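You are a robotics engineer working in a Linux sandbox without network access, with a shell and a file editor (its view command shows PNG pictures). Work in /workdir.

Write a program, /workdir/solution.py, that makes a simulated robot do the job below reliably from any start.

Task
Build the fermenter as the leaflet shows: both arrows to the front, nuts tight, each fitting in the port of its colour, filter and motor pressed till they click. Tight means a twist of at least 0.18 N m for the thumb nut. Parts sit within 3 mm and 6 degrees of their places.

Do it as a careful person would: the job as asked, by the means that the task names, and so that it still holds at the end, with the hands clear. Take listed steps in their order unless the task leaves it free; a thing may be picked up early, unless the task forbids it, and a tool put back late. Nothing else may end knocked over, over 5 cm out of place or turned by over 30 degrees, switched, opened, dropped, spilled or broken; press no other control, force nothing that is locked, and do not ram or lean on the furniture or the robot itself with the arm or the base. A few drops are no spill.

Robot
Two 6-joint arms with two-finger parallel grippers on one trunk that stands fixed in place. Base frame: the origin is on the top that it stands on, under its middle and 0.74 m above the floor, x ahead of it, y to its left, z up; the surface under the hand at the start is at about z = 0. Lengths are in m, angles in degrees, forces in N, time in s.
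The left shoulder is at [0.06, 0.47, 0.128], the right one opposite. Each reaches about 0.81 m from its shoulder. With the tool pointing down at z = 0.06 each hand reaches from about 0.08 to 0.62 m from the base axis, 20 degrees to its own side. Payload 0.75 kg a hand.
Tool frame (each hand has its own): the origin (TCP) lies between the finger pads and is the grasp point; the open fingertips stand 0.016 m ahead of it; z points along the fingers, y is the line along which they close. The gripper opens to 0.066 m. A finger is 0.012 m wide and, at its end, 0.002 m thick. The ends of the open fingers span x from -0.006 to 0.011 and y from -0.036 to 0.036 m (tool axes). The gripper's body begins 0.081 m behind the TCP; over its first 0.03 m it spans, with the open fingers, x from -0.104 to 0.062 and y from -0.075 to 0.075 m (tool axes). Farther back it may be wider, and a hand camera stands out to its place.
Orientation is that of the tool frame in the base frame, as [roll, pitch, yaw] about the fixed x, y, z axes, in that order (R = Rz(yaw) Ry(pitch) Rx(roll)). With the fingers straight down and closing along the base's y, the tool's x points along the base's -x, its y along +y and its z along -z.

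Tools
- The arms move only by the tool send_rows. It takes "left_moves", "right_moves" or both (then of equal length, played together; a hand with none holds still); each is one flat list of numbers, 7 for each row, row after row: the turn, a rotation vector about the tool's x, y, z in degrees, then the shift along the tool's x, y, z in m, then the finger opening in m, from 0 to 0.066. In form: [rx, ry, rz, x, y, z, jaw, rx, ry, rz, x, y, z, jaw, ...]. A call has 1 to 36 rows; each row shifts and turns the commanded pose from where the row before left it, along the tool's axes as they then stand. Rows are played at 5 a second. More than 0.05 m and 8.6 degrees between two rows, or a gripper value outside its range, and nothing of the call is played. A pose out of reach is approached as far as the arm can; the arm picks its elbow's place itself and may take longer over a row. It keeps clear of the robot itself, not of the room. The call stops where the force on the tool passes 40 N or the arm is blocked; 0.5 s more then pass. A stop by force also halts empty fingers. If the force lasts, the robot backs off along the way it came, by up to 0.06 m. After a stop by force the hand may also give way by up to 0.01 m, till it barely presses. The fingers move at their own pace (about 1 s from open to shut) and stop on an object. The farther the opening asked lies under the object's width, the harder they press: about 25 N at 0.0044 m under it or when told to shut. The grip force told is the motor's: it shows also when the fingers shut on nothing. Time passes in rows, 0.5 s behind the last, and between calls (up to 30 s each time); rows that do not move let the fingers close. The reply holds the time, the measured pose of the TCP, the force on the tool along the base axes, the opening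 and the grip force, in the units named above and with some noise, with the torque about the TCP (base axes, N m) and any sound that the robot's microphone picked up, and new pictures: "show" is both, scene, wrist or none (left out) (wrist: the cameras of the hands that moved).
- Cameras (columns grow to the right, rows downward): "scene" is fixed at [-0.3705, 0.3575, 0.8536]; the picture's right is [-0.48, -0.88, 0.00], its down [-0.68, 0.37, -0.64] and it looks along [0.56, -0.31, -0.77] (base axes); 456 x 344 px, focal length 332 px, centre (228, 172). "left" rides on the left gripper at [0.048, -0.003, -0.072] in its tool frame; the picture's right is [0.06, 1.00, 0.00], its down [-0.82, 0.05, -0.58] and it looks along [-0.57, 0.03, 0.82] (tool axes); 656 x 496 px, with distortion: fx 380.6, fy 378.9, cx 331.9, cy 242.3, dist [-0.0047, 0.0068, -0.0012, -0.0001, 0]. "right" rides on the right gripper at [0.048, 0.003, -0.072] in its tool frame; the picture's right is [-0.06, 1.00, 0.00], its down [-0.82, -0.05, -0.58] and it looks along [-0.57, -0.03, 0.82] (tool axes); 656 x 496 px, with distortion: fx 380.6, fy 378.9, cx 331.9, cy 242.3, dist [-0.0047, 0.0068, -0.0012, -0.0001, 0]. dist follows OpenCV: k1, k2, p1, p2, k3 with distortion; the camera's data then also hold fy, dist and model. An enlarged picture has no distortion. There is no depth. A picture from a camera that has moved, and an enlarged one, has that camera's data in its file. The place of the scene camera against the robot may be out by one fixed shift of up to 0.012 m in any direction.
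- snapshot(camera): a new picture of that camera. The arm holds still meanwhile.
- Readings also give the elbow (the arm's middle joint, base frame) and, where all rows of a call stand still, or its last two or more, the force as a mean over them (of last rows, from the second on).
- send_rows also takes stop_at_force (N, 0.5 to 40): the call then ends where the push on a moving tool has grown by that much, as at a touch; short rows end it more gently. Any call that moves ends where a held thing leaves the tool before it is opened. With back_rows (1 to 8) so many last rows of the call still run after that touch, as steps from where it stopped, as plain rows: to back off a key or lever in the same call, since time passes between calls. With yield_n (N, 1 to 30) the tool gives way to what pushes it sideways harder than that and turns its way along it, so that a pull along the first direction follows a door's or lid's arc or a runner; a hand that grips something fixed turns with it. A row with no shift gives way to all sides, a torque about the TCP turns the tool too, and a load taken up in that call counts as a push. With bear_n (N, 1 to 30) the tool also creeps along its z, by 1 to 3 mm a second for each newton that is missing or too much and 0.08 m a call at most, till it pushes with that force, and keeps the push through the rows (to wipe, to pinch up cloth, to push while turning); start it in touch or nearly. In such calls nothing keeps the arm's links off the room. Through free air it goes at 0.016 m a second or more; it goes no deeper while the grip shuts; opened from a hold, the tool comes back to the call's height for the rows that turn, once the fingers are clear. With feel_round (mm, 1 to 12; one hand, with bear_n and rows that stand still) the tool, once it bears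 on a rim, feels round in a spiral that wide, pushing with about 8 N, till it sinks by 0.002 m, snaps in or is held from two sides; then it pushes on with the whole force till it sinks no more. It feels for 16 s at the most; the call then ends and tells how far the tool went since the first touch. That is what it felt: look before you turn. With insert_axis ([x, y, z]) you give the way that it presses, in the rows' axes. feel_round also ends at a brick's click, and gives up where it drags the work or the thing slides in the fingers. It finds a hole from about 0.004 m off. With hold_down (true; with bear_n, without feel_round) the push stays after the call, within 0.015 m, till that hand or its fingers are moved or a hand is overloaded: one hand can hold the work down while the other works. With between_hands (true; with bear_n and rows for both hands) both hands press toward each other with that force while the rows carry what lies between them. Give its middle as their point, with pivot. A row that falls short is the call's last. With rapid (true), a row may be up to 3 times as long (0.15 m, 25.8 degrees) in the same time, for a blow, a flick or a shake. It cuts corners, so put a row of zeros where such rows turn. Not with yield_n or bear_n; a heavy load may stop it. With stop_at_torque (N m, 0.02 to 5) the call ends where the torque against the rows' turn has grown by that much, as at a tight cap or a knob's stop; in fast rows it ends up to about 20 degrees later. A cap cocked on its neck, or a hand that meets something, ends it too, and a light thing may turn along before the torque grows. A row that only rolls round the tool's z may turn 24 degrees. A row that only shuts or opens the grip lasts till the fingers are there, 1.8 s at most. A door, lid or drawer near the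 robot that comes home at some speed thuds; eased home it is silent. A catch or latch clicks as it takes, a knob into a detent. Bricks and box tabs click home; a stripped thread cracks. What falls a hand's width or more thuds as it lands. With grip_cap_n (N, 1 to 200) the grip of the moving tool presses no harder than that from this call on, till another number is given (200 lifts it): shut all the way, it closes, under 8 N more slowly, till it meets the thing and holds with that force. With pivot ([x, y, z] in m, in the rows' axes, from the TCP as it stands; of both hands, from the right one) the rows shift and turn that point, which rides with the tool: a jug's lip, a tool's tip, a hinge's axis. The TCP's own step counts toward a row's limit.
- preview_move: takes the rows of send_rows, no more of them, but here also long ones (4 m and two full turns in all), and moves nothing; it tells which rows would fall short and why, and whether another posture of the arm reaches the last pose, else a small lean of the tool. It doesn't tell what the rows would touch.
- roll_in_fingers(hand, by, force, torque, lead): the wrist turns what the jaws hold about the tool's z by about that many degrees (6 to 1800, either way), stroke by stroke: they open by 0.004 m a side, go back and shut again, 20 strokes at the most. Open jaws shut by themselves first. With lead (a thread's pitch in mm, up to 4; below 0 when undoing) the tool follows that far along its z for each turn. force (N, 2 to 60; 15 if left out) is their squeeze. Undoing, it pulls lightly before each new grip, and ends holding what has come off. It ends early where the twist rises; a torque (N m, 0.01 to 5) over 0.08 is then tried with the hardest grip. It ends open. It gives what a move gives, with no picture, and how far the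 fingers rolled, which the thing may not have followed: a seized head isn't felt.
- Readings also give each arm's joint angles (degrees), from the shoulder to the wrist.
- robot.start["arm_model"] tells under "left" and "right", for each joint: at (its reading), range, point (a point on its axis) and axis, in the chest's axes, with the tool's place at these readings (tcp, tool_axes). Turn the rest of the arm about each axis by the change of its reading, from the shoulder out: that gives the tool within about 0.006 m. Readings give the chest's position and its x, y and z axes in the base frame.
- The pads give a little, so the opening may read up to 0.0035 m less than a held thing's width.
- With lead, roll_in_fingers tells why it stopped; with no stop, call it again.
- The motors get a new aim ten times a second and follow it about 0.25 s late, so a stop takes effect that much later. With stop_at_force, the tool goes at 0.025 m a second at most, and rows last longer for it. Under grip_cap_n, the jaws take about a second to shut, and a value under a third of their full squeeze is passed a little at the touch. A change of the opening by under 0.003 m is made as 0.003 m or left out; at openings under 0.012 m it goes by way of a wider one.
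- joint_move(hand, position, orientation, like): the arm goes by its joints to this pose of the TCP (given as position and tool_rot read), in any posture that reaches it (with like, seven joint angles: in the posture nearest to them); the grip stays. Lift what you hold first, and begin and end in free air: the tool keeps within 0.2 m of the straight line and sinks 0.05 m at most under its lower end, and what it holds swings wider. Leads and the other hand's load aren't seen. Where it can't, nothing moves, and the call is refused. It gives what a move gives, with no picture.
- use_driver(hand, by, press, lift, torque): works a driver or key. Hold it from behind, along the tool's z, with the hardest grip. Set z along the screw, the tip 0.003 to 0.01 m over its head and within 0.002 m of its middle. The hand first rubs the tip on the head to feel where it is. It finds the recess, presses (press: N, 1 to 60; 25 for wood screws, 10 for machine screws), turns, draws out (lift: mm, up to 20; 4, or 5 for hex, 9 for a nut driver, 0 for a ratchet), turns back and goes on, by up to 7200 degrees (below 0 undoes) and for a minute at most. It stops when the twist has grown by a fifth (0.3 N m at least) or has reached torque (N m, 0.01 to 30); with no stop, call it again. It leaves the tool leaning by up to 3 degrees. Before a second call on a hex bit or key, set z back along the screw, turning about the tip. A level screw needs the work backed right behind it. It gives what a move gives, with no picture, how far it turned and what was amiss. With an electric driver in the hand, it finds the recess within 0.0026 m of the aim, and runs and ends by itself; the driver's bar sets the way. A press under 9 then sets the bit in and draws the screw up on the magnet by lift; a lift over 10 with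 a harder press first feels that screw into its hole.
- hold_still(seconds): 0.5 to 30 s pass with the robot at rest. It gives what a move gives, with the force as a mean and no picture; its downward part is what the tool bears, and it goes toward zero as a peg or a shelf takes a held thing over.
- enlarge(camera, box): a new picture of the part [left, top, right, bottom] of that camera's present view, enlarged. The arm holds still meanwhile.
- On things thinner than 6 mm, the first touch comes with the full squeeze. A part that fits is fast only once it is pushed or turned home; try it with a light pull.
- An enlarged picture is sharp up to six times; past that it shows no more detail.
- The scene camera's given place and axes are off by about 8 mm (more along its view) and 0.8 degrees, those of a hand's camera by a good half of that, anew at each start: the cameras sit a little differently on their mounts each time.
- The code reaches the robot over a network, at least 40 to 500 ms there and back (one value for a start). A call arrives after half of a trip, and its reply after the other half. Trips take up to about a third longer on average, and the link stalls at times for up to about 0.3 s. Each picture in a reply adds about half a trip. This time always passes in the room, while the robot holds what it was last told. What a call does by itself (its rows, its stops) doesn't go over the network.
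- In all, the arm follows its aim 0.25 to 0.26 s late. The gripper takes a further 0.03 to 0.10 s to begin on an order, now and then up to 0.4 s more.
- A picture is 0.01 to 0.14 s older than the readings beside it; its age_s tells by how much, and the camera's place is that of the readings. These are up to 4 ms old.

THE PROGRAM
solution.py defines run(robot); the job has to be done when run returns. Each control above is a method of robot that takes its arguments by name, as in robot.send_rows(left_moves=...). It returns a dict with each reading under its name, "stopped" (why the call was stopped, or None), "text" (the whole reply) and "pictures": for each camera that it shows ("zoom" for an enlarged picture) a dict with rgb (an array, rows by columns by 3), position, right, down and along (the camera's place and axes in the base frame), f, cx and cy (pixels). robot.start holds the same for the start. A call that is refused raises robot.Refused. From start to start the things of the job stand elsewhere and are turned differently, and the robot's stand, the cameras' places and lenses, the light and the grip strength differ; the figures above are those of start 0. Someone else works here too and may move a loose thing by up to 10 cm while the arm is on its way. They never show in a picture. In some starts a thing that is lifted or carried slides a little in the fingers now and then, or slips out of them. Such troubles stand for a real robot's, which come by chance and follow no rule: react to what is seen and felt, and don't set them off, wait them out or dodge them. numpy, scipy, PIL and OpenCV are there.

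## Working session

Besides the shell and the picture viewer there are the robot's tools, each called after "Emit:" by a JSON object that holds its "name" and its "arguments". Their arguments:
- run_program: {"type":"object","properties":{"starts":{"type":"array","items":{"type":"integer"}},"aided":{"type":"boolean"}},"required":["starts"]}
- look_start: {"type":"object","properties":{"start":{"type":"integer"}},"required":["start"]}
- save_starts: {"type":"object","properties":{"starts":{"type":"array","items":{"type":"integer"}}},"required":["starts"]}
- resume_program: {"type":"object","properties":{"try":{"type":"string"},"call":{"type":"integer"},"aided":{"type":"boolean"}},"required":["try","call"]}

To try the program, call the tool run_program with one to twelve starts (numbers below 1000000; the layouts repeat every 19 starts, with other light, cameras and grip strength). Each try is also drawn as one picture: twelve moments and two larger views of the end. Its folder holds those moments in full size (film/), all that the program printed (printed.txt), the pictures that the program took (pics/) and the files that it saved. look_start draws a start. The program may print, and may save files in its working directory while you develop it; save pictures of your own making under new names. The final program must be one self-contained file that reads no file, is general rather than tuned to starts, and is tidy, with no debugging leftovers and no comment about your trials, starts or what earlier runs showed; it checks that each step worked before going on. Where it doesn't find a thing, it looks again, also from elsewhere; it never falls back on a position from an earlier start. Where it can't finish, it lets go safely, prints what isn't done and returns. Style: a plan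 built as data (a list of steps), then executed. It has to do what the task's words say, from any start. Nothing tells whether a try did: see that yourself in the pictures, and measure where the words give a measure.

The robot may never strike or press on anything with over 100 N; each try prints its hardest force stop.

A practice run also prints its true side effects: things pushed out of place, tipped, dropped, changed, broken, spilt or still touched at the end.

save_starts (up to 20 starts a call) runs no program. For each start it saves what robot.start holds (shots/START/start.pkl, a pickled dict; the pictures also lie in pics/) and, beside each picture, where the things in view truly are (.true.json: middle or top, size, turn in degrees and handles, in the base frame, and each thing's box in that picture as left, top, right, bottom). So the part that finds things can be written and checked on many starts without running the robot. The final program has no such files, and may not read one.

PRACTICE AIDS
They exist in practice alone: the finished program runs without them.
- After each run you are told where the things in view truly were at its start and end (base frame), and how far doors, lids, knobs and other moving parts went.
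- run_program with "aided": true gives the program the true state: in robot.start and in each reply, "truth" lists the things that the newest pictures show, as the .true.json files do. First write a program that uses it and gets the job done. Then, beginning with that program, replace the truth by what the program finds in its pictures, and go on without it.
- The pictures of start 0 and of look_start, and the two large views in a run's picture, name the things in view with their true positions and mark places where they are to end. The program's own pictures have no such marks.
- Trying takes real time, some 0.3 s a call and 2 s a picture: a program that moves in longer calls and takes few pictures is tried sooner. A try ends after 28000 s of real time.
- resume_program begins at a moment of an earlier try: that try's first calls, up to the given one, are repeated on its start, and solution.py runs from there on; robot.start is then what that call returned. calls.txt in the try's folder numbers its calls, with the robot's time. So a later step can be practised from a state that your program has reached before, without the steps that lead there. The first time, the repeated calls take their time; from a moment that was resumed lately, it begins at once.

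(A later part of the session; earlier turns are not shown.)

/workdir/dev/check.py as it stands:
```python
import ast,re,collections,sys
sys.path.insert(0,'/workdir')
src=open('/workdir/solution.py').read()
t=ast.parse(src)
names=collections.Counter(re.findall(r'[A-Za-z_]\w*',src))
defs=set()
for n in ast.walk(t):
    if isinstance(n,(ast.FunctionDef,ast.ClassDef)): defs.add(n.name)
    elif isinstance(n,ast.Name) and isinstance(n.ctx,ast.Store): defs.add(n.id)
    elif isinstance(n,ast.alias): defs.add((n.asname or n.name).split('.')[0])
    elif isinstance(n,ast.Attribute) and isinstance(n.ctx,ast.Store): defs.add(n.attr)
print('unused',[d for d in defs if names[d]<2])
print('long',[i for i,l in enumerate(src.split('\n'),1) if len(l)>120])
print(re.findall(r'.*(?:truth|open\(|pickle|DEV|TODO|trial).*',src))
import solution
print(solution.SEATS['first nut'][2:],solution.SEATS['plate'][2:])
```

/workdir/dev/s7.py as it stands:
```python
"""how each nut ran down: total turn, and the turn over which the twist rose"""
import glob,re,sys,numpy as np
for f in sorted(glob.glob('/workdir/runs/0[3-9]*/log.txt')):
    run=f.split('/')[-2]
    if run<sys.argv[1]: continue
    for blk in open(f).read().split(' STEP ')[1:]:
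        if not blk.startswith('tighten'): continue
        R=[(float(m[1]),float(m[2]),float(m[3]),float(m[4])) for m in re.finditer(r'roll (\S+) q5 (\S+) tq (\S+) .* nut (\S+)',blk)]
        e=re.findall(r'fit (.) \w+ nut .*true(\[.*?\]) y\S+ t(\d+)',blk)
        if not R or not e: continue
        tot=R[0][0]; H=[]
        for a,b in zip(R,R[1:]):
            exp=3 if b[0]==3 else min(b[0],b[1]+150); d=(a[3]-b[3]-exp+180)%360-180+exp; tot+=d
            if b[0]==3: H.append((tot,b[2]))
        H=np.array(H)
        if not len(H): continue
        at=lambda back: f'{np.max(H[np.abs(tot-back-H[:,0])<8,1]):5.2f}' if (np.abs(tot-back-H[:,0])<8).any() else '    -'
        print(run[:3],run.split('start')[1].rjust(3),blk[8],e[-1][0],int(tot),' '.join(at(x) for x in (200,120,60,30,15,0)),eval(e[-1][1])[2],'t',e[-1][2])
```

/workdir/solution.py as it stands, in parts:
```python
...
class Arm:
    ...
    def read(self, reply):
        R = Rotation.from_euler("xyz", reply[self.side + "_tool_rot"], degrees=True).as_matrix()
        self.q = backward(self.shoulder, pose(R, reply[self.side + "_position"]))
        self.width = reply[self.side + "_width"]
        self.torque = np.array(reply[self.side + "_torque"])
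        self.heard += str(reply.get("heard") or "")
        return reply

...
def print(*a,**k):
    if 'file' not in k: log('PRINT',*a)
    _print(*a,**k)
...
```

Emit:
{"name": "resume_program", "arguments": {"try": "054_start211", "call": 143, "aided": true}}

```text
start 211: the program ran to its end; ended at 883 s after 305 calls; force stops 0; side effects: none; picture: runs/056_start211/film.png
truly, at the start (base frame, m): stirrer shaft middle [0.214, 0.162, 0.073], turned 39.0 degrees; head plate middle [0.012, 0.25, 0.017], turned -62.0 degrees; acidity probe middle [0.29, -0.343, 0.082], turned -79.0 degrees; oxygen probe middle [0.28, -0.289, 0.082], turned -79.0 degrees; temperature probe middle [0.225, -0.3, 0.084], turned -79.0 degrees; air pipe middle [0.215, -0.245, 0.079], turned -79.0 degrees; condenser middle [0.27, -0.235, 0.131], turned -79.0 degrees; thumb nut middle [0.16, 0.282, 0.009], turned -53.0 degrees; thumb nut middle [0.218, 0.264, 0.009], turned 89.0 degrees; air filter middle [0.235, -0.354, 0.122], turned 101.0 degrees; stirrer motor middle [0.02, -0.248, 0.018], turned 19.0 degrees; probe holder middle [0.252, -0.294, 0.057], turned -79.0 degrees; reagent jar cap middle [0.548, 0.56, 0.098], turned -75.0 degrees; reagent jar middle [0.548, 0.56, 0.052], turned -75.0 degrees; leaflet middle [0.505, 0.167, 0.133], turned -90.0 degrees
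truly, at the end (base frame, m): stirrer shaft middle [0.168, -0.049, 0.109], turned 20.0 degrees; head plate middle [0.169, -0.048, 0.155], turned -89.0 degrees; acidity probe middle [0.29, -0.343, 0.082], turned -79.0 degrees; oxygen probe middle [0.28, -0.289, 0.082], turned -79.0 degrees; temperature probe middle [0.225, -0.3, 0.084], turned -79.0 degrees; air pipe middle [0.215, -0.245, 0.079], turned -79.0 degrees; condenser middle [0.27, -0.235, 0.131], turned -79.0 degrees; thumb nut middle [0.168, 0.029, 0.155], turned -65.0 degrees; thumb nut middle [0.169, -0.127, 0.155], turned -115.0 degrees; air filter middle [0.235, -0.354, 0.122], turned 101.0 degrees; stirrer motor middle [0.02, -0.248, 0.018], turned 19.0 degrees; probe holder middle [0.252, -0.294, 0.057], turned -79.0 degrees; fermenter stand middle [0.168, -0.049, 0.079], turned -90.0 degrees; reagent jar cap middle [0.548, 0.56, 0.098], turned -75.0 degrees; reagent jar middle [0.548, 0.56, 0.052], turned -75.0 degrees
place second nut: the second nut is not where it was
The fermenter is built.
```

```bash
cd /workdir && grep TURN runs/056_start211/log.txt; python -c "
import cv2,numpy as np
r='runs/056_start211/'
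cv2.imwrite('out/m.png',cv2.resize(np.vstack([np.hstack([cv2.imread(r+f'gap_{t}_{n}.png') for t in 'abc']) for n in 'fs']),None,fx=0.8,fy=0.8))"
```

```text
236 TURN first nut 298 | 593 | 905 | 1204 | 1493 | 1793 | 1959 |
347 TURN second nut 282 | 588 | 885 | 1183 | 1484 | 1769 | 1973 | 1977:5 1982:6 1986:9 1986:8 1991:12 1996:7 2000:7 2006:4 2010:7 2015:12 2020:4 2025:10 2030:8 2035:1 2040:4 2045:7 | 2049:8 2054:1 2059:3 2065:3 2073:6 2078:4 2083:6 2089:1 2094:6 2099:2 2105:4 2110:8 2115:10 2120:6 2125:3 2130:5 | 2134:3 2139:8 2145:7 2150:3 2154:5 2159:9 2164:9 2169:8 2175:13 2179:9 2184:11 2189:19 |
424 TURN first nut 1963:7 1968:4 1973:7 1978:10 1983:7 1988:4 1993:4 1998:3 2003:6 2008:5 2013:5 2018:7 2022:6 2028:10 2033:9 2038:8 | 2042:7 2047:11 2052:13 2057:7 2062:5 2068:12 2073:10 2077:12 2083:14 2088:12 2093:9 2098:9 2103:12 2107:15 2113:19 2118:16 | 2122:15 2127:12 2132:13 2137:19 2142:18 2146:21 2151:22 2156:27 2160:32 2160:25 2160:20 2160:14 2160:8 2160:31 2164:49 |
441 TURN second nut 2189:46 2190:53 |
```

View /workdir/out/m.png

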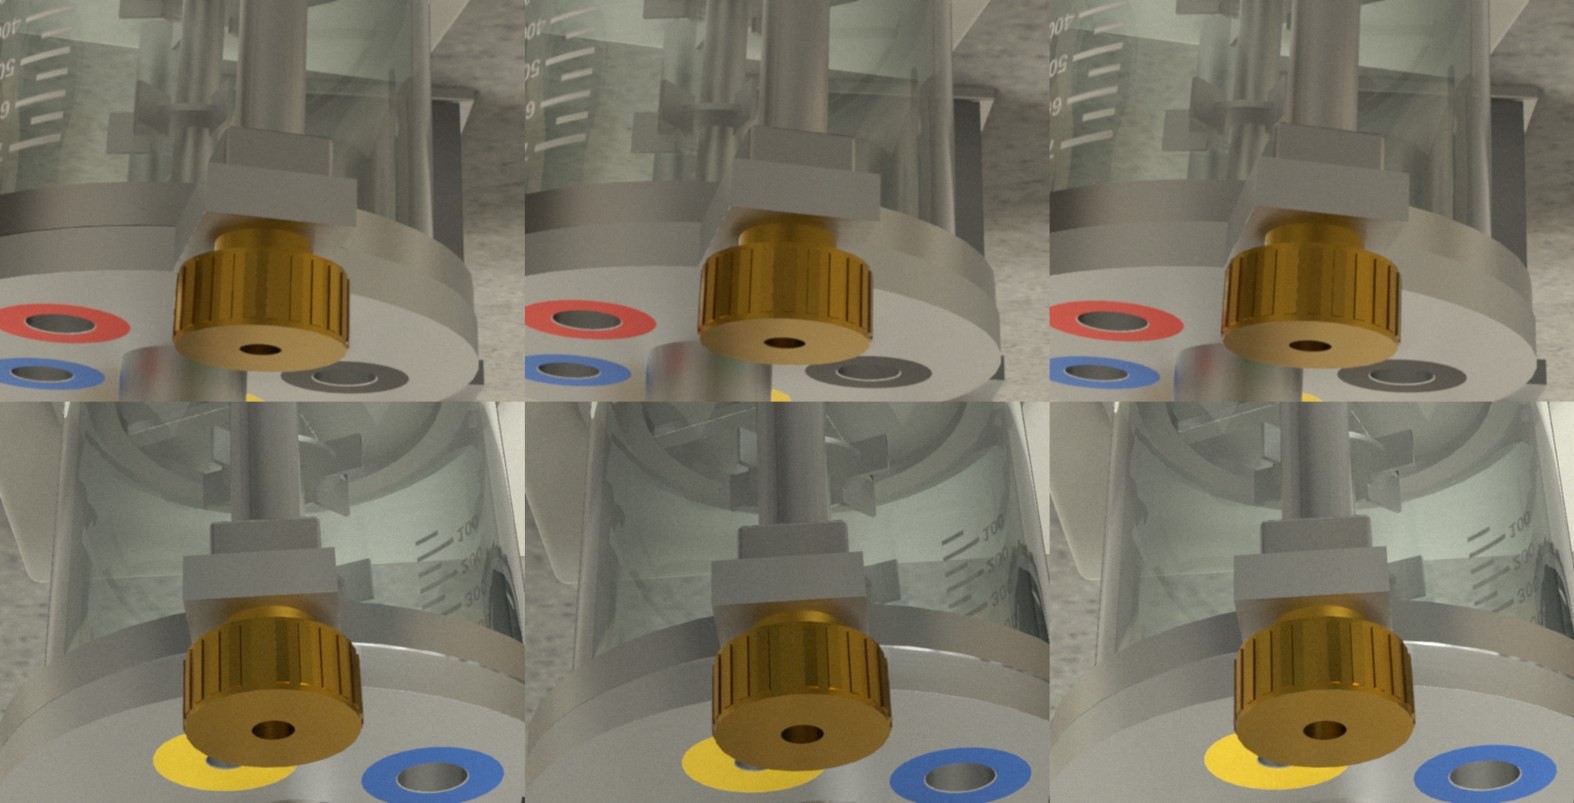

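```bash
cd /workdir && python - <<'EOF'
s=open('dev/s7.py').read()
s=s[:s.index("        at=lambda")]+'''        m=(H[1:,1]+H[:-1,1])/2; early=H[1:,0]<tot-280
        if early.any(): OUT.append((round(float(m[early].max()),2),int(early.sum()),run,blk[8]))
'''
import sys; sys.argv=['','039']; OUT=[]
exec(s); print(len(OUT)); print(sorted(OUT)[::-1][:14])
EOF
cat src/*.py > solution.py; python dev/check.py; cp solution.py solution_057.py; cp -r src src_old10
```

```text
7
[(0.15, 106, '046_start8', 'f'), (0.11, 35, '047_start8', 's'), (0.08, 17, '054_start205', 'f'), (0.08, 17, '042_start138', 's'), (0.07, 17, '047_start15', 's'), (0.07, 17, '039_start88', 'f'), (0.06, 17, '042_start141', 'f')]
unused ['run']
long []
[]
((0.01299999999999999,), 0.006, 0.0025, False, False) ((0.043999999999999984, 0.02099999999999999), 0.0, 0.0015, True, True)
```

Emit:
{"name": "run_program", "arguments": {"starts": [220,221,222,223,224,225,226,227,228,229,230,231]}}

```text
start 220: the program ran to its end; ended at 1396 s after 609 calls; force stops 0; side effects: none; picture: runs/057_start220/film.png
truly, at the start (base frame, m): stirrer shaft middle [0.284, 0.144, 0.073], turned -175.0 degrees; head plate middle [0.039, 0.256, 0.017], turned -74.0 degrees; acidity probe middle [0.29, -0.334, 0.082], turned -119.0 degrees; oxygen probe middle [0.317, -0.286, 0.082], turned -119.0 degrees; temperature probe middle [0.268, -0.259, 0.084], turned -119.0 degrees; air pipe middle [0.295, -0.211, 0.079], turned -119.0 degrees; condenser middle [0.344, -0.238, 0.131], turned -119.0 degrees; thumb nut middle [0.162, 0.218, 0.009], turned 85.0 degrees; thumb nut middle [0.332, 0.275, 0.009], turned 95.0 degrees; air filter middle [0.242, -0.307, 0.122], turned 61.0 degrees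; stirrer motor middle [0.05, -0.288, 0.018], turned -84.0 degrees; probe holder middle [0.293, -0.272, 0.057], turned -119.0 degrees; reagent jar cap middle [0.548, 0.56, 0.098], turned -75.0 degrees; reagent jar middle [0.548, 0.56, 0.052], turned -75.0 degrees; leaflet middle [0.504, 0.219, 0.133], turned -85.0 degrees; fermenter stand middle [0.168, -0.05, 0.079], turned -90.0 degrees
truly, at the end (base frame, m): stirrer shaft middle [0.168, -0.049, 0.109], turned 155.0 degrees; head plate middle [0.168, -0.049, 0.155], turned -91.0 degrees; acidity probe middle [0.14, -0.028, 0.124], turned -20.0 degrees; oxygen probe middle [0.14, -0.069, 0.124], turned -101.0 degrees; temperature probe middle [0.177, -0.082, 0.126], turned -41.0 degrees; air pipe middle [0.179, -0.017, 0.121], turned -68.0 degrees; condenser middle [0.202, -0.049, 0.173], turned -81.0 degrees; thumb nut middle [0.168, -0.128, 0.155], turned -85.0 degrees; thumb nut middle [0.168, 0.028, 0.154], turned -11.0 degrees; air filter middle [0.179, -0.017, 0.194], turned 128.0 degrees; stirrer motor middle [0.168, -0.049, 0.204], turned -122.0 degrees; probe holder middle [0.293, -0.272, 0.057], turned -119.0 degrees; reagent jar cap middle [0.548, 0.56, 0.098], turned -75.0 degrees; reagent jar middle [0.548, 0.56, 0.052], turned -75.0 degrees; leaflet middle [0.504, 0.219, 0.133], turned -85.0 degrees
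The fermenter is built.

start 221: the program ran to its end; ended at 1183 s after 591 calls; force stops 0; side effects: none; picture: runs/057_start221/film.png
truly, at the start (base frame, m): stirrer shaft middle [0.196, 0.166, 0.073], turned -47.0 degrees; head plate middle [0.037, 0.25, 0.017], turned -99.0 degrees; acidity probe middle [0.353, -0.384, 0.082], turned -83.0 degrees; oxygen probe middle [0.346, -0.33, 0.082], turned -83.0 degrees; temperature probe middle [0.29, -0.337, 0.084], turned -83.0 degrees; air pipe middle [0.284, -0.282, 0.079], turned -83.0 degrees; condenser middle [0.339, -0.275, 0.131], turned -83.0 degrees; thumb nut middle [0.151, 0.304, 0.009], turned -18.0 degrees; thumb nut middle [0.201, 0.284, 0.009], turned -112.0 degrees; air filter middle [0.297, -0.391, 0.122], turned 97.0 degrees; stirrer motor middle [0.055, -0.258, 0.018], turned -122.0 degrees; probe holder middle [0.318, -0.333, 0.057], turned -83.0 degrees; reagent jar cap middle [0.548, 0.56, 0.098], turned -75.0 degrees; reagent jar middle [0.548, 0.56, 0.052], turned -75.0 degrees; glass slide carton middle [0.548, -0.63, 0.014], turned -83.0 degrees
truly, at the end (base frame, m): stirrer shaft middle [0.168, -0.05, 0.109], turned -57.0 degrees; head plate middle [0.169, -0.05, 0.155], turned -90.0 degrees; acidity probe middle [0.14, -0.03, 0.124], turned 30.0 degrees; oxygen probe middle [0.14, -0.07, 0.124], turned -90.0 degrees; temperature probe middle [0.179, -0.083, 0.126], turned 11.0 degrees; air pipe middle [0.179, -0.017, 0.121], turned -60.0 degrees; condenser middle [0.203, -0.049, 0.173], turned -40.0 degrees; thumb nut middle [0.168, -0.128, 0.155], turned 171.0 degrees; thumb nut middle [0.168, 0.028, 0.154], turned 163.0 degrees; air filter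 middle [0.179, -0.017, 0.194], turned -171.0 degrees; stirrer motor middle [0.169, -0.05, 0.204], turned 67.0 degrees; probe holder middle [0.318, -0.333, 0.057], turned -83.0 degrees
The fermenter is built.

start 222: the program ran to its end; ended at 1365 s after 648 calls; force stops 0; side effects: none; picture: runs/057_start222/film.png
truly, at the start (base frame, m): stirrer shaft middle [0.259, 0.384, 0.073], turned 176.0 degrees; head plate middle [0.054, 0.272, 0.017], turned 170.0 degrees; acidity probe middle [0.305, -0.306, 0.082], turned -67.0 degrees; oxygen probe middle [0.283, -0.256, 0.082], turned -67.0 degrees; temperature probe middle [0.231, -0.278, 0.084], turned -67.0 degrees; air pipe middle [0.209, -0.228, 0.079], turned -67.0 degrees; condenser middle [0.261, -0.205, 0.131], turned -67.0 degrees; thumb nut middle [0.188, 0.174, 0.009], turned -106.0 degrees; thumb nut middle [0.337, 0.166, 0.009], turned -173.0 degrees; air filter middle [0.253, -0.329, 0.122], turned 113.0 degrees; stirrer motor middle [0.01, -0.248, 0.018], turned 104.0 degrees; fermenter stand middle [0.168, -0.05, 0.079], turned -90.0 degrees; probe holder middle [0.257, -0.267, 0.057], turned -67.0 degrees; leaflet middle [0.51, 0.163, 0.133], turned -92.0 degrees
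truly, at the end (base frame, m): stirrer shaft middle [0.168, -0.05, 0.109], turned 116.0 degrees; head plate middle [0.168, -0.05, 0.155], turned -91.0 degrees; acidity probe middle [0.141, -0.031, 0.124], turned 29.0 degrees; oxygen probe middle [0.141, -0.071, 0.124], turned -90.0 degrees; temperature probe middle [0.178, -0.083, 0.126], turned -11.0 degrees; air pipe middle [0.179, -0.019, 0.121], turned -59.0 degrees; condenser middle [0.203, -0.051, 0.173], turned -91.0 degrees; thumb nut middle [0.168, -0.128, 0.155], turned -76.0 degrees; thumb nut middle [0.168, 0.028, 0.154], turned 100.0 degrees; air filter middle [0.179, -0.018, 0.194], turned -176.0 degrees; stirrer motor middle [0.168, -0.05, 0.204], turned 89.0 degrees; probe holder middle [0.257, -0.267, 0.057], turned -67.0 degrees; reagent jar cap middle [0.548, 0.56, 0.098], turned -75.0 degrees; reagent jar middle [0.548, 0.56, 0.052], turned -75.0 degrees
The fermenter is built.

start 223: the program ran to its end; ended at 1081 s after 548 calls; force stops 0; side effects: none; picture: runs/057_start223/film.png
truly, at the start (base frame, m): stirrer shaft middle [0.218, 0.132, 0.073], turned 1.0 degrees; head plate middle [0.049, 0.161, 0.017], turned 16.0 degrees; acidity probe middle [0.351, -0.355, 0.082], turned -63.0 degrees; oxygen probe middle [0.326, -0.306, 0.082], turned -63.0 degrees; temperature probe middle [0.276, -0.332, 0.084], turned -63.0 degrees; air pipe middle [0.251, -0.283, 0.079], turned -63.0 degrees; condenser middle [0.301, -0.257, 0.131], turned -63.0 degrees; thumb nut middle [0.038, 0.314, 0.009], turned -43.0 degrees; thumb nut middle [0.27, 0.23, 0.009], turned 177.0 degrees; air filter middle [0.301, -0.381, 0.122], turned 117.0 degrees; stirrer motor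 middle [0.065, -0.276, 0.018], turned 156.0 degrees; probe holder middle [0.301, -0.319, 0.057], turned -63.0 degrees; reagent jar cap middle [0.548, 0.56, 0.098], turned -75.0 degrees; reagent jar middle [0.548, 0.56, 0.052], turned -75.0 degrees; leaflet middle [0.432, 0.197, 0.133], turned -90.0 degrees; glass slide carton middle [0.548, -0.63, 0.014], turned -83.0 degrees
truly, at the end (base frame, m): stirrer shaft middle [0.167, -0.05, 0.109], turned -19.0 degrees; head plate middle [0.168, -0.05, 0.155], turned -89.0 degrees; acidity probe middle [0.14, -0.031, 0.124], turned 41.0 degrees; oxygen probe middle [0.141, -0.071, 0.124], turned -89.0 degrees; temperature probe middle [0.178, -0.082, 0.126], turned 11.0 degrees; air pipe middle [0.178, -0.018, 0.121], turned -48.0 degrees; condenser middle [0.203, -0.049, 0.173], turned -19.0 degrees; thumb nut middle [0.168, -0.128, 0.155], turned -149.0 degrees; thumb nut middle [0.168, 0.028, 0.154], turned 76.0 degrees; air filter middle [0.178, -0.017, 0.194], turned -151.0 degrees; stirrer motor middle [0.168, -0.05, 0.204], turned -19.0 degrees; probe holder middle [0.301, -0.319, 0.057], turned -63.0 degrees; leaflet middle [0.432, 0.197, 0.133], turned -90.0 degrees
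The fermenter is built.

start 224: the program ran to its end; ended at 1334 s after 633 calls; force stops 0; side effects: none; picture: runs/057_start224/film.png
truly, at the start (base frame, m): stirrer shaft middle [0.283, 0.203, 0.073], turned -88.0 degrees; head plate middle [0.111, 0.234, 0.017], turned 1.0 degrees; acidity probe middle [0.262, -0.325, 0.082], turned -74.0 degrees; oxygen probe middle [0.246, -0.272, 0.082], turned -74.0 degrees; temperature probe middle [0.192, -0.287, 0.084], turned -74.0 degrees; air pipe middle [0.177, -0.235, 0.079], turned -74.0 degrees; condenser middle [0.231, -0.219, 0.131], turned -74.0 degrees; thumb nut middle [0.186, 0.358, 0.009], turned 72.0 degrees; thumb nut middle [0.326, 0.373, 0.009], turned 102.0 degrees; air filter middle [0.208, -0.34, 0.122], turned 106.0 degrees; stirrer motor middle [0.018, -0.292, 0.018], turned 89.0 degrees; fermenter stand middle [0.168, 0.0, 0.079], turned -90.0 degrees; probe holder middle [0.219, -0.28, 0.057], turned -74.0 degrees; leaflet middle [0.487, 0.298, 0.133], turned -85.0 degrees
truly, at the end (base frame, m): stirrer shaft middle [0.168, 0.0, 0.109], turned -115.0 degrees; head plate middle [0.167, 0.001, 0.155], turned -91.0 degrees; acidity probe middle [0.14, 0.02, 0.124], turned 20.0 degrees; oxygen probe middle [0.139, -0.019, 0.124], turned -90.0 degrees; temperature probe middle [0.178, -0.032, 0.126], turned -9.0 degrees; air pipe middle [0.179, 0.032, 0.121], turned -52.0 degrees; condenser middle [0.202, 0.001, 0.173], turned -50.0 degrees; thumb nut middle [0.168, -0.078, 0.155], turned -51.0 degrees; thumb nut middle [0.168, 0.078, 0.154], turned 1.0 degrees; air filter middle [0.179, 0.032, 0.194], turned -179.0 degrees; stirrer motor middle [0.167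, 0.001, 0.204], turned -111.0 degrees; probe holder middle [0.219, -0.28, 0.057], turned -74.0 degrees; leaflet middle [0.487, 0.298, 0.133], turned -85.0 degrees; glass slide carton middle [0.548, -0.58, 0.014], turned -83.0 degrees
The fermenter is built.

start 225: the program ran to its end; ended at 1387 s after 663 calls; force stops 0; side effects: none; picture: runs/057_start225/film.png
truly, at the start (base frame, m): stirrer shaft middle [0.27, 0.135, 0.073], turned 80.0 degrees; head plate middle [0.055, 0.163, 0.017], turned -18.0 degrees; acidity probe middle [0.313, -0.324, 0.082], turned -105.0 degrees; oxygen probe middle [0.327, -0.271, 0.082], turned -105.0 degrees; temperature probe middle [0.273, -0.257, 0.084], turned -105.0 degrees; air pipe middle [0.287, -0.203, 0.079], turned -105.0 degrees; condenser middle [0.341, -0.218, 0.131], turned -105.0 degrees; thumb nut middle [0.222, 0.244, 0.009], turned 103.0 degrees; thumb nut middle [0.31, 0.289, 0.009], turned -165.0 degrees; air filter middle [0.259, -0.31, 0.122], turned 75.0 degrees; stirrer motor middle [0.12, -0.234, 0.018], turned -83.0 degrees; probe holder middle [0.3, -0.264, 0.057], turned -105.0 degrees; leaflet middle [0.48, 0.122, 0.133], turned -79.0 degrees; fermenter stand middle [0.168, -0.05, 0.079], turned -90.0 degrees
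truly, at the end (base frame, m): stirrer shaft middle [0.168, -0.05, 0.109], turned 60.0 degrees; head plate middle [0.168, -0.049, 0.155], turned -90.0 degrees; acidity probe middle [0.141, -0.028, 0.124], turned -10.0 degrees; oxygen probe middle [0.14, -0.07, 0.124], turned -90.0 degrees; temperature probe middle [0.179, -0.081, 0.126], turned -29.0 degrees; air pipe middle [0.179, -0.016, 0.121], turned -60.0 degrees; condenser middle [0.203, -0.048, 0.173], turned -69.0 degrees; thumb nut middle [0.168, -0.128, 0.155], turned 98.0 degrees; thumb nut middle [0.168, 0.028, 0.154], turned 47.0 degrees; air filter middle [0.179, -0.016, 0.194], turned 141.0 degrees; stirrer motor middle [0.168, -0.049, 0.204], turned -107.0 degrees; probe holder middle [0.3, -0.264, 0.057], turned -105.0 degrees
place second nut: the second nut is not where it was
place motor: the right arm cannot reach where it should
The fermenter is built.

start 226: the program ran to its end; ended at 959 s after 510 calls; force stops 0; side effects: none; picture: runs/057_start226/film.png
truly, at the start (base frame, m): stirrer shaft middle [0.229, 0.133, 0.073], turned -84.0 degrees; head plate middle [0.025, 0.225, 0.017], turned -136.0 degrees; acidity probe middle [0.372, -0.279, 0.082], turned -81.0 degrees; oxygen probe middle [0.363, -0.224, 0.082], turned -81.0 degrees; temperature probe middle [0.308, -0.233, 0.084], turned -81.0 degrees; air pipe middle [0.299, -0.179, 0.079], turned -81.0 degrees; condenser middle [0.354, -0.17, 0.131], turned -81.0 degrees; thumb nut middle [0.18, 0.275, 0.009], turned 91.0 degrees; thumb nut middle [0.261, 0.239, 0.009], turned 140.0 degrees; air filter middle [0.316, -0.288, 0.122], turned 99.0 degrees; stirrer motor middle [0.033, -0.251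, 0.018], turned 29.0 degrees; probe holder middle [0.335, -0.229, 0.057], turned -81.0 degrees; fermenter stand middle [0.168, -0.05, 0.079], turned -90.0 degrees; leaflet middle [0.473, 0.201, 0.133], turned -85.0 degrees; glass slide carton middle [0.548, -0.63, 0.014], turned -83.0 degrees
truly, at the end (base frame, m): stirrer shaft middle [0.155, 0.195, 0.025], turned -156.0 degrees; head plate middle [0.023, 0.226, 0.017], turned -136.0 degrees; acidity probe middle [0.372, -0.279, 0.082], turned -81.0 degrees; oxygen probe middle [0.363, -0.224, 0.082], turned -81.0 degrees; temperature probe middle [0.308, -0.233, 0.084], turned -81.0 degrees; air pipe middle [0.299, -0.179, 0.079], turned -81.0 degrees; condenser middle [0.354, -0.17, 0.131], turned -81.0 degrees; thumb nut middle [0.18, 0.275, 0.009], turned 91.0 degrees; thumb nut middle [0.261, 0.239, 0.009], turned 140.0 degrees; air filter middle [0.316, -0.288, 0.122], turned 99.0 degrees; stirrer motor middle [0.033, -0.251, 0.018], turned 29.0 degrees; probe holder middle [0.335, -0.229, 0.057], turned -81.0 degrees; reagent jar cap middle [0.548, 0.56, 0.098], turned -75.0 degrees; reagent jar middle [0.548, 0.56, 0.052], turned -75.0 degrees; leaflet middle [0.473, 0.201, 0.133], turned -85.0 degrees
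place shaft: the shaft slipped from the fingers
place shaft: the shaft is nowhere to be seen
place shaft: the shaft is nowhere to be seen
place shaft: the shaft is nowhere to be seen
place shaft: the shaft is nowhere to be seen
place shaft: the shaft is nowhere to be seen
place shaft: the shaft is nowhere to be seen
place shaft: the shaft is nowhere to be seen
place shaft: the shaft is nowhere to be seen
Not done: place shaft, place plate, place first nut, tighten first nut, place second nut, tighten second nut, place red, place blue, place yellow, place green, place condenser, place filter, click filter, place motor, click motor

start 227: the program ran to its end; ended at 1216 s after 635 calls; force stops 0; side effects: none; picture: runs/057_start227/film.png
truly, at the start (base frame, m): stirrer shaft middle [0.237, 0.17, 0.073], turned -19.0 degrees; head plate middle [0.007, 0.201, 0.017], turned -75.0 degrees; acidity probe middle [0.336, -0.366, 0.082], turned -55.0 degrees; oxygen probe middle [0.305, -0.321, 0.082], turned -55.0 degrees; temperature probe middle [0.259, -0.353, 0.084], turned -55.0 degrees; air pipe middle [0.227, -0.308, 0.079], turned -55.0 degrees; condenser middle [0.273, -0.276, 0.131], turned -55.0 degrees; thumb nut middle [0.153, 0.299, 0.009], turned 162.0 degrees; thumb nut middle [0.242, 0.286, 0.009], turned -148.0 degrees; air filter middle [0.291, -0.398, 0.122], turned 125.0 degrees; stirrer motor middle [0.006, -0.214, 0.018], turned -126.0 degrees; probe holder middle [0.282, -0.337, 0.057], turned -55.0 degrees; reagent jar cap middle [0.548, 0.56, 0.098], turned -75.0 degrees; leaflet middle [0.435, 0.264, 0.133], turned -89.0 degrees; reagent jar middle [0.548, 0.56, 0.052], turned -75.0 degrees; glass slide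 carton middle [0.548, -0.63, 0.014], turned -83.0 degrees
truly, at the end (base frame, m): stirrer shaft middle [0.168, -0.049, 0.109], turned -40.0 degrees; head plate middle [0.168, -0.048, 0.155], turned -90.0 degrees; acidity probe middle [0.14, -0.029, 0.124], turned 51.0 degrees; oxygen probe middle [0.14, -0.069, 0.124], turned 21.0 degrees; temperature probe middle [0.178, -0.081, 0.126], turned 20.0 degrees; air pipe middle [0.178, -0.016, 0.121], turned -50.0 degrees; condenser middle [0.202, -0.049, 0.173], turned -21.0 degrees; thumb nut middle [0.168, 0.028, 0.154], turned 72.0 degrees; thumb nut middle [0.168, -0.127, 0.155], turned 52.0 degrees; air filter middle [0.178, -0.016, 0.194], turned -149.0 degrees; stirrer motor middle [0.168, -0.048, 0.204], turned 101.0 degrees; probe holder middle [0.282, -0.337, 0.057], turned -55.0 degrees; leaflet middle [0.435, 0.264, 0.133], turned -89.0 degrees
place motor: the motor slipped from the fingers
The fermenter is built.

start 228: the program ran to its end; ended at 1512 s after 672 calls; force stops 0; side effects: none; picture: runs/057_start228/film.png
truly, at the start (base frame, m): stirrer shaft middle [0.391, -0.1, 0.073], turned -80.0 degrees; head plate middle [0.039, 0.275, 0.017], turned -65.0 degrees; acidity probe middle [0.261, -0.352, 0.082], turned -69.0 degrees; oxygen probe middle [0.241, -0.3, 0.082], turned -69.0 degrees; temperature probe middle [0.189, -0.32, 0.084], turned -69.0 degrees; air pipe middle [0.169, -0.269, 0.079], turned -69.0 degrees; condenser middle [0.221, -0.249, 0.131], turned -69.0 degrees; thumb nut middle [0.211, 0.233, 0.009], turned 49.0 degrees; thumb nut middle [0.175, 0.289, 0.009], turned -161.0 degrees; air filter middle [0.209, -0.372, 0.122],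 turned 111.0 degrees; stirrer motor middle [0.003, -0.227, 0.018], turned 164.0 degrees; probe holder middle [0.215, -0.31, 0.057], turned -69.0 degrees; reagent jar cap middle [0.548, 0.56, 0.098], turned -75.0 degrees; reagent jar middle [0.548, 0.56, 0.052], turned -75.0 degrees; leaflet middle [0.464, 0.237, 0.133], turned -76.0 degrees; fermenter stand middle [0.168, -0.05, 0.079], turned -90.0 degrees
truly, at the end (base frame, m): stirrer shaft middle [0.168, -0.05, 0.109], turned -49.0 degrees; head plate middle [0.167, -0.051, 0.155], turned -90.0 degrees; acidity probe middle [0.139, -0.032, 0.124], turned 30.0 degrees; oxygen probe middle [0.139, -0.072, 0.124], turned -89.0 degrees; temperature probe middle [0.177, -0.084, 0.126], turned -1.0 degrees; air pipe middle [0.177, -0.02, 0.121], turned -60.0 degrees; condenser middle [0.202, -0.052, 0.173], turned -40.0 degrees; thumb nut middle [0.168, -0.128, 0.155], turned -123.0 degrees; thumb nut middle [0.168, 0.028, 0.154], turned 100.0 degrees; air filter middle [0.177, -0.019, 0.194], turned -170.0 degrees; stirrer motor middle [0.167, -0.051, 0.204], turned 99.0 degrees; probe holder middle [0.215, -0.31, 0.057], turned -69.0 degrees; leaflet middle [0.464, 0.237, 0.133], turned -76.0 degrees
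place plate: the plate is not where it was
The fermenter is built.

start 229: the program ran to its end; ended at 1167 s after 612 calls; force stops 0; side effects: none; picture: runs/057_start229/film.png
truly, at the start (base frame, m): stirrer shaft middle [0.278, 0.176, 0.073], turned -12.0 degrees; head plate middle [0.06, 0.198, 0.017], turned 100.0 degrees; acidity probe middle [0.247, -0.389, 0.082], turned -84.0 degrees; oxygen probe middle [0.241, -0.335, 0.082], turned -84.0 degrees; temperature probe middle [0.186, -0.341, 0.084], turned -84.0 degrees; air pipe middle [0.18, -0.286, 0.079], turned -84.0 degrees; condenser middle [0.235, -0.28, 0.131], turned -84.0 degrees; thumb nut middle [0.15, 0.347, 0.009], turned -88.0 degrees; thumb nut middle [0.18, 0.295, 0.009], turned 129.0 degrees; air filter middle [0.192, -0.395, 0.122], turned 96.0 degrees; stirrer motor middle [0.035, -0.254, 0.018], turned 71.0 degrees; reagent jar cap middle [0.548, 0.56, 0.098], turned -75.0 degrees; reagent jar middle [0.548, 0.56, 0.052], turned -75.0 degrees; probe holder middle [0.213, -0.338, 0.057], turned -84.0 degrees; glass slide carton middle [0.548, -0.63, 0.014], turned -83.0 degrees; leaflet middle [0.491, 0.164, 0.133], turned -85.0 degrees
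truly, at the end (base frame, m): stirrer shaft middle [0.169, -0.049, 0.109], turned -42.0 degrees; head plate middle [0.168, -0.048, 0.155], turned -90.0 degrees; acidity probe middle [0.14, -0.028, 0.124], turned 21.0 degrees; oxygen probe middle [0.14, -0.069, 0.124], turned -88.0 degrees; temperature probe middle [0.179, -0.08, 0.126], turned -5.0 degrees; air pipe middle [0.179, -0.016, 0.121], turned -59.0 degrees; condenser middle [0.203, -0.049, 0.173], turned -49.0 degrees; thumb nut middle [0.168, -0.127, 0.155], turned 116.0 degrees; thumb nut middle [0.168, 0.029, 0.154], turned 49.0 degrees; air filter middle [0.179, -0.016, 0.194], turned -179.0 degrees; stirrer motor middle [0.168, -0.048, 0.204], turned -156.0 degrees; probe holder middle [0.213, -0.338, 0.057], turned -84.0 degrees; reagent jar cap middle [0.548, 0.56, 0.098], turned -75.0 degrees; reagent jar middle [0.548, 0.56, 0.052], turned -75.0 degrees
place motor: the motor slipped from the fingers
The fermenter is built.

start 230: the program ran to its end; ended at 1207 s after 614 calls; force stops 0; side effects: none; picture: runs/057_start230/film.png
truly, at the start (base frame, m): stirrer shaft middle [0.214, 0.162, 0.073], turned 39.0 degrees; head plate middle [0.012, 0.25, 0.017], turned -62.0 degrees; acidity probe middle [0.29, -0.343, 0.082], turned -79.0 degrees; oxygen probe middle [0.28, -0.289, 0.082], turned -79.0 degrees; temperature probe middle [0.225, -0.3, 0.084], turned -79.0 degrees; air pipe middle [0.215, -0.245, 0.079], turned -79.0 degrees; condenser middle [0.27, -0.235, 0.131], turned -79.0 degrees; thumb nut middle [0.16, 0.282, 0.009], turned -53.0 degrees; thumb nut middle [0.218, 0.264, 0.009], turned 89.0 degrees; air filter middle [0.235, -0.354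, 0.122], turned 101.0 degrees; stirrer motor middle [0.02, -0.248, 0.018], turned 19.0 degrees; probe holder middle [0.252, -0.294, 0.057], turned -79.0 degrees; reagent jar cap middle [0.548, 0.56, 0.098], turned -75.0 degrees; reagent jar middle [0.548, 0.56, 0.052], turned -75.0 degrees; fermenter stand middle [0.168, -0.05, 0.079], turned -90.0 degrees; leaflet middle [0.505, 0.167, 0.133], turned -90.0 degrees
truly, at the end (base frame, m): stirrer shaft middle [0.168, -0.05, 0.109], turned 18.0 degrees; head plate middle [0.168, -0.051, 0.155], turned -91.0 degrees; acidity probe middle [0.14, -0.031, 0.124], turned 20.0 degrees; oxygen probe middle [0.141, -0.07, 0.124], turned -91.0 degrees; temperature probe middle [0.177, -0.083, 0.126], turned -10.0 degrees; air pipe middle [0.178, -0.019, 0.121], turned -61.0 degrees; condenser middle [0.201, -0.052, 0.173], turned -49.0 degrees; thumb nut middle [0.168, -0.128, 0.155], turned 157.0 degrees; thumb nut middle [0.168, 0.028, 0.154], turned -6.0 degrees; air filter middle [0.178, -0.019, 0.194], turned 167.0 degrees; stirrer motor middle [0.168, -0.05, 0.204], turned 9.0 degrees; probe holder middle [0.252, -0.294, 0.057], turned -79.0 degrees; reagent jar cap middle [0.548, 0.56, 0.098], turned -75.0 degrees; reagent jar middle [0.548, 0.56, 0.052], turned -75.0 degrees
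The fermenter is built.

start 231: the program ran to its end; ended at 1231 s after 675 calls; force stops 0; side effects: none; picture: runs/057_start231/film.png
truly, at the start (base frame, m): stirrer shaft middle [0.319, 0.0, 0.073], turned 88.0 degrees; head plate middle [0.035, 0.268, 0.017], turned 136.0 degrees; acidity probe middle [0.257, -0.327, 0.082], turned -89.0 degrees; oxygen probe middle [0.256, -0.272, 0.082], turned -89.0 degrees; temperature probe middle [0.2, -0.273, 0.084], turned -89.0 degrees; air pipe middle [0.199, -0.218, 0.079], turned -89.0 degrees; condenser middle [0.255, -0.217, 0.131], turned -89.0 degrees; thumb nut middle [0.279, 0.19, 0.009], turned 96.0 degrees; thumb nut middle [0.234, 0.25, 0.009], turned 66.0 degrees; air filter middle [0.201, -0.328, 0.122], turned 91.0 degrees; stirrer motor middle [0.095, -0.195, 0.018], turned 20.0 degrees; probe holder middle [0.228, -0.273, 0.057], turned -89.0 degrees; reagent jar cap middle [0.548, 0.56, 0.098], turned -75.0 degrees; reagent jar middle [0.548, 0.56, 0.052], turned -75.0 degrees; leaflet middle [0.502, 0.177, 0.133], turned -88.0 degrees; fermenter stand middle [0.168, -0.05, 0.079], turned -90.0 degrees
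truly, at the end (base frame, m): stirrer shaft middle [0.167, -0.05, 0.109], turned 109.0 degrees; head plate middle [0.167, -0.05, 0.155], turned -90.0 degrees; acidity probe middle [0.14, -0.03, 0.124], turned 1.0 degrees; oxygen probe middle [0.139, -0.071, 0.124], turned -88.0 degrees; temperature probe middle [0.178, -0.082, 0.126], turned -27.0 degrees; air pipe middle [0.177, -0.018, 0.121], turned -61.0 degrees; condenser middle [0.201, -0.051, 0.173], turned -50.0 degrees; thumb nut middle [0.168, -0.128, 0.155], turned -71.0 degrees; thumb nut middle [0.168, 0.028, 0.154], turned -23.0 degrees; air filter middle [0.177, -0.018, 0.194], turned 146.0 degrees; stirrer motor middle [0.167, -0.05, 0.204], turned -11.0 degrees; probe holder middle [0.228, -0.273, 0.057], turned -89.0 degrees; reagent jar cap middle [0.548, 0.56, 0.098], turned -75.0 degrees; reagent jar middle [0.548, 0.56, 0.052], turned -75.0 degrees; leaflet middle [0.502, 0.177, 0.133], turned -88.0 degrees
The fermenter is built.
```

```bash
cd /workdir; cmp solution.py solution_057.py && echo same; ls runs/057_start226/pics | grep -v json | head -50 | tr '\n' ' '; sed -n 34,60p runs/057_start226/calls.txt | tr '\n' ';'; grep -l "shaft slipped" runs/*/printed.txt; grep -h "slipped" runs/0[2-5]*/printed.txt | sort | uniq -c
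```

```text
same
000_left.png 000_right.png 000_scene.png 004_left.png 006_left.png 008_left.png 011_left.png 015_right.png 017_right.png 020_right.png 022_right.png 026_left.png 029_left.png 031_left.png 033_left.png 037_right.png 040_right.png 042_right.png 044_right.png 047_right.png 049_right.png 052_right.png 054_right.png 058_left.png 061_left.png 063_left.png 066_left.png 068_left.png 071_left.png 079_left.png 081_left.png 083_left.png 086_left.png 088_left.png 091_right.png 094_right.png 096_right.png 098_right.png 102_left.png 104_left.png 106_left.png 109_left.png 112_right.png 114_right.png 117_right.png 119_right.png 122_left.png 124_left.png 127_left.png 129_left.png 34 96.2 s snapshot;35 98.2 s send_rows;36 98.3 s snapshot;37 114.2 s send_rows;38 114.2 s snapshot;39 119.4 s send_rows;40 119.5 s snapshot;41 124.2 s send_rows;42 124.2 s snapshot;43 129.9 s send_rows;44 130.0 s snapshot;45 135.4 s send_rows;46 140.9 s send_rows;47 141.0 s snapshot;48 146.2 s send_rows;49 146.2 s snapshot;50 150.6 s send_rows;51 150.6 s snapshot;52 155.1 s send_rows;53 155.2 s snapshot;54 161.5 s send_rows;55 161.6 s snapshot;56 163.3 s send_rows;57 163.4 s snapshot;58 165.8 s send_rows;59 166.7 s send_rows;60 167.9 s send_rows;runs/037_start37/printed.txt
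runs/037_start60/printed.txt
runs/037_start61/printed.txt
runs/041_start112/printed.txt
runs/042_start138/printed.txt
runs/057_start226/printed.txt
      6 place condenser: the condenser slipped from the fingers
      5 place filter: the filter slipped from the fingers
     11 place first nut: the first nut slipped from the fingers
      6 place green: the green slipped from the fingers
     14 place motor: the motor slipped from the fingers
      6 place plate: the plate slipped from the fingers
     12 place red: the red slipped from the fingers
      6 place shaft: the shaft slipped from the fingers
      6 place yellow: the yellow slipped from the fingers
      1 setup first nut: the first nut slipped from the fingers
      2 setup second nut: the second nut slipped from the fingers
```

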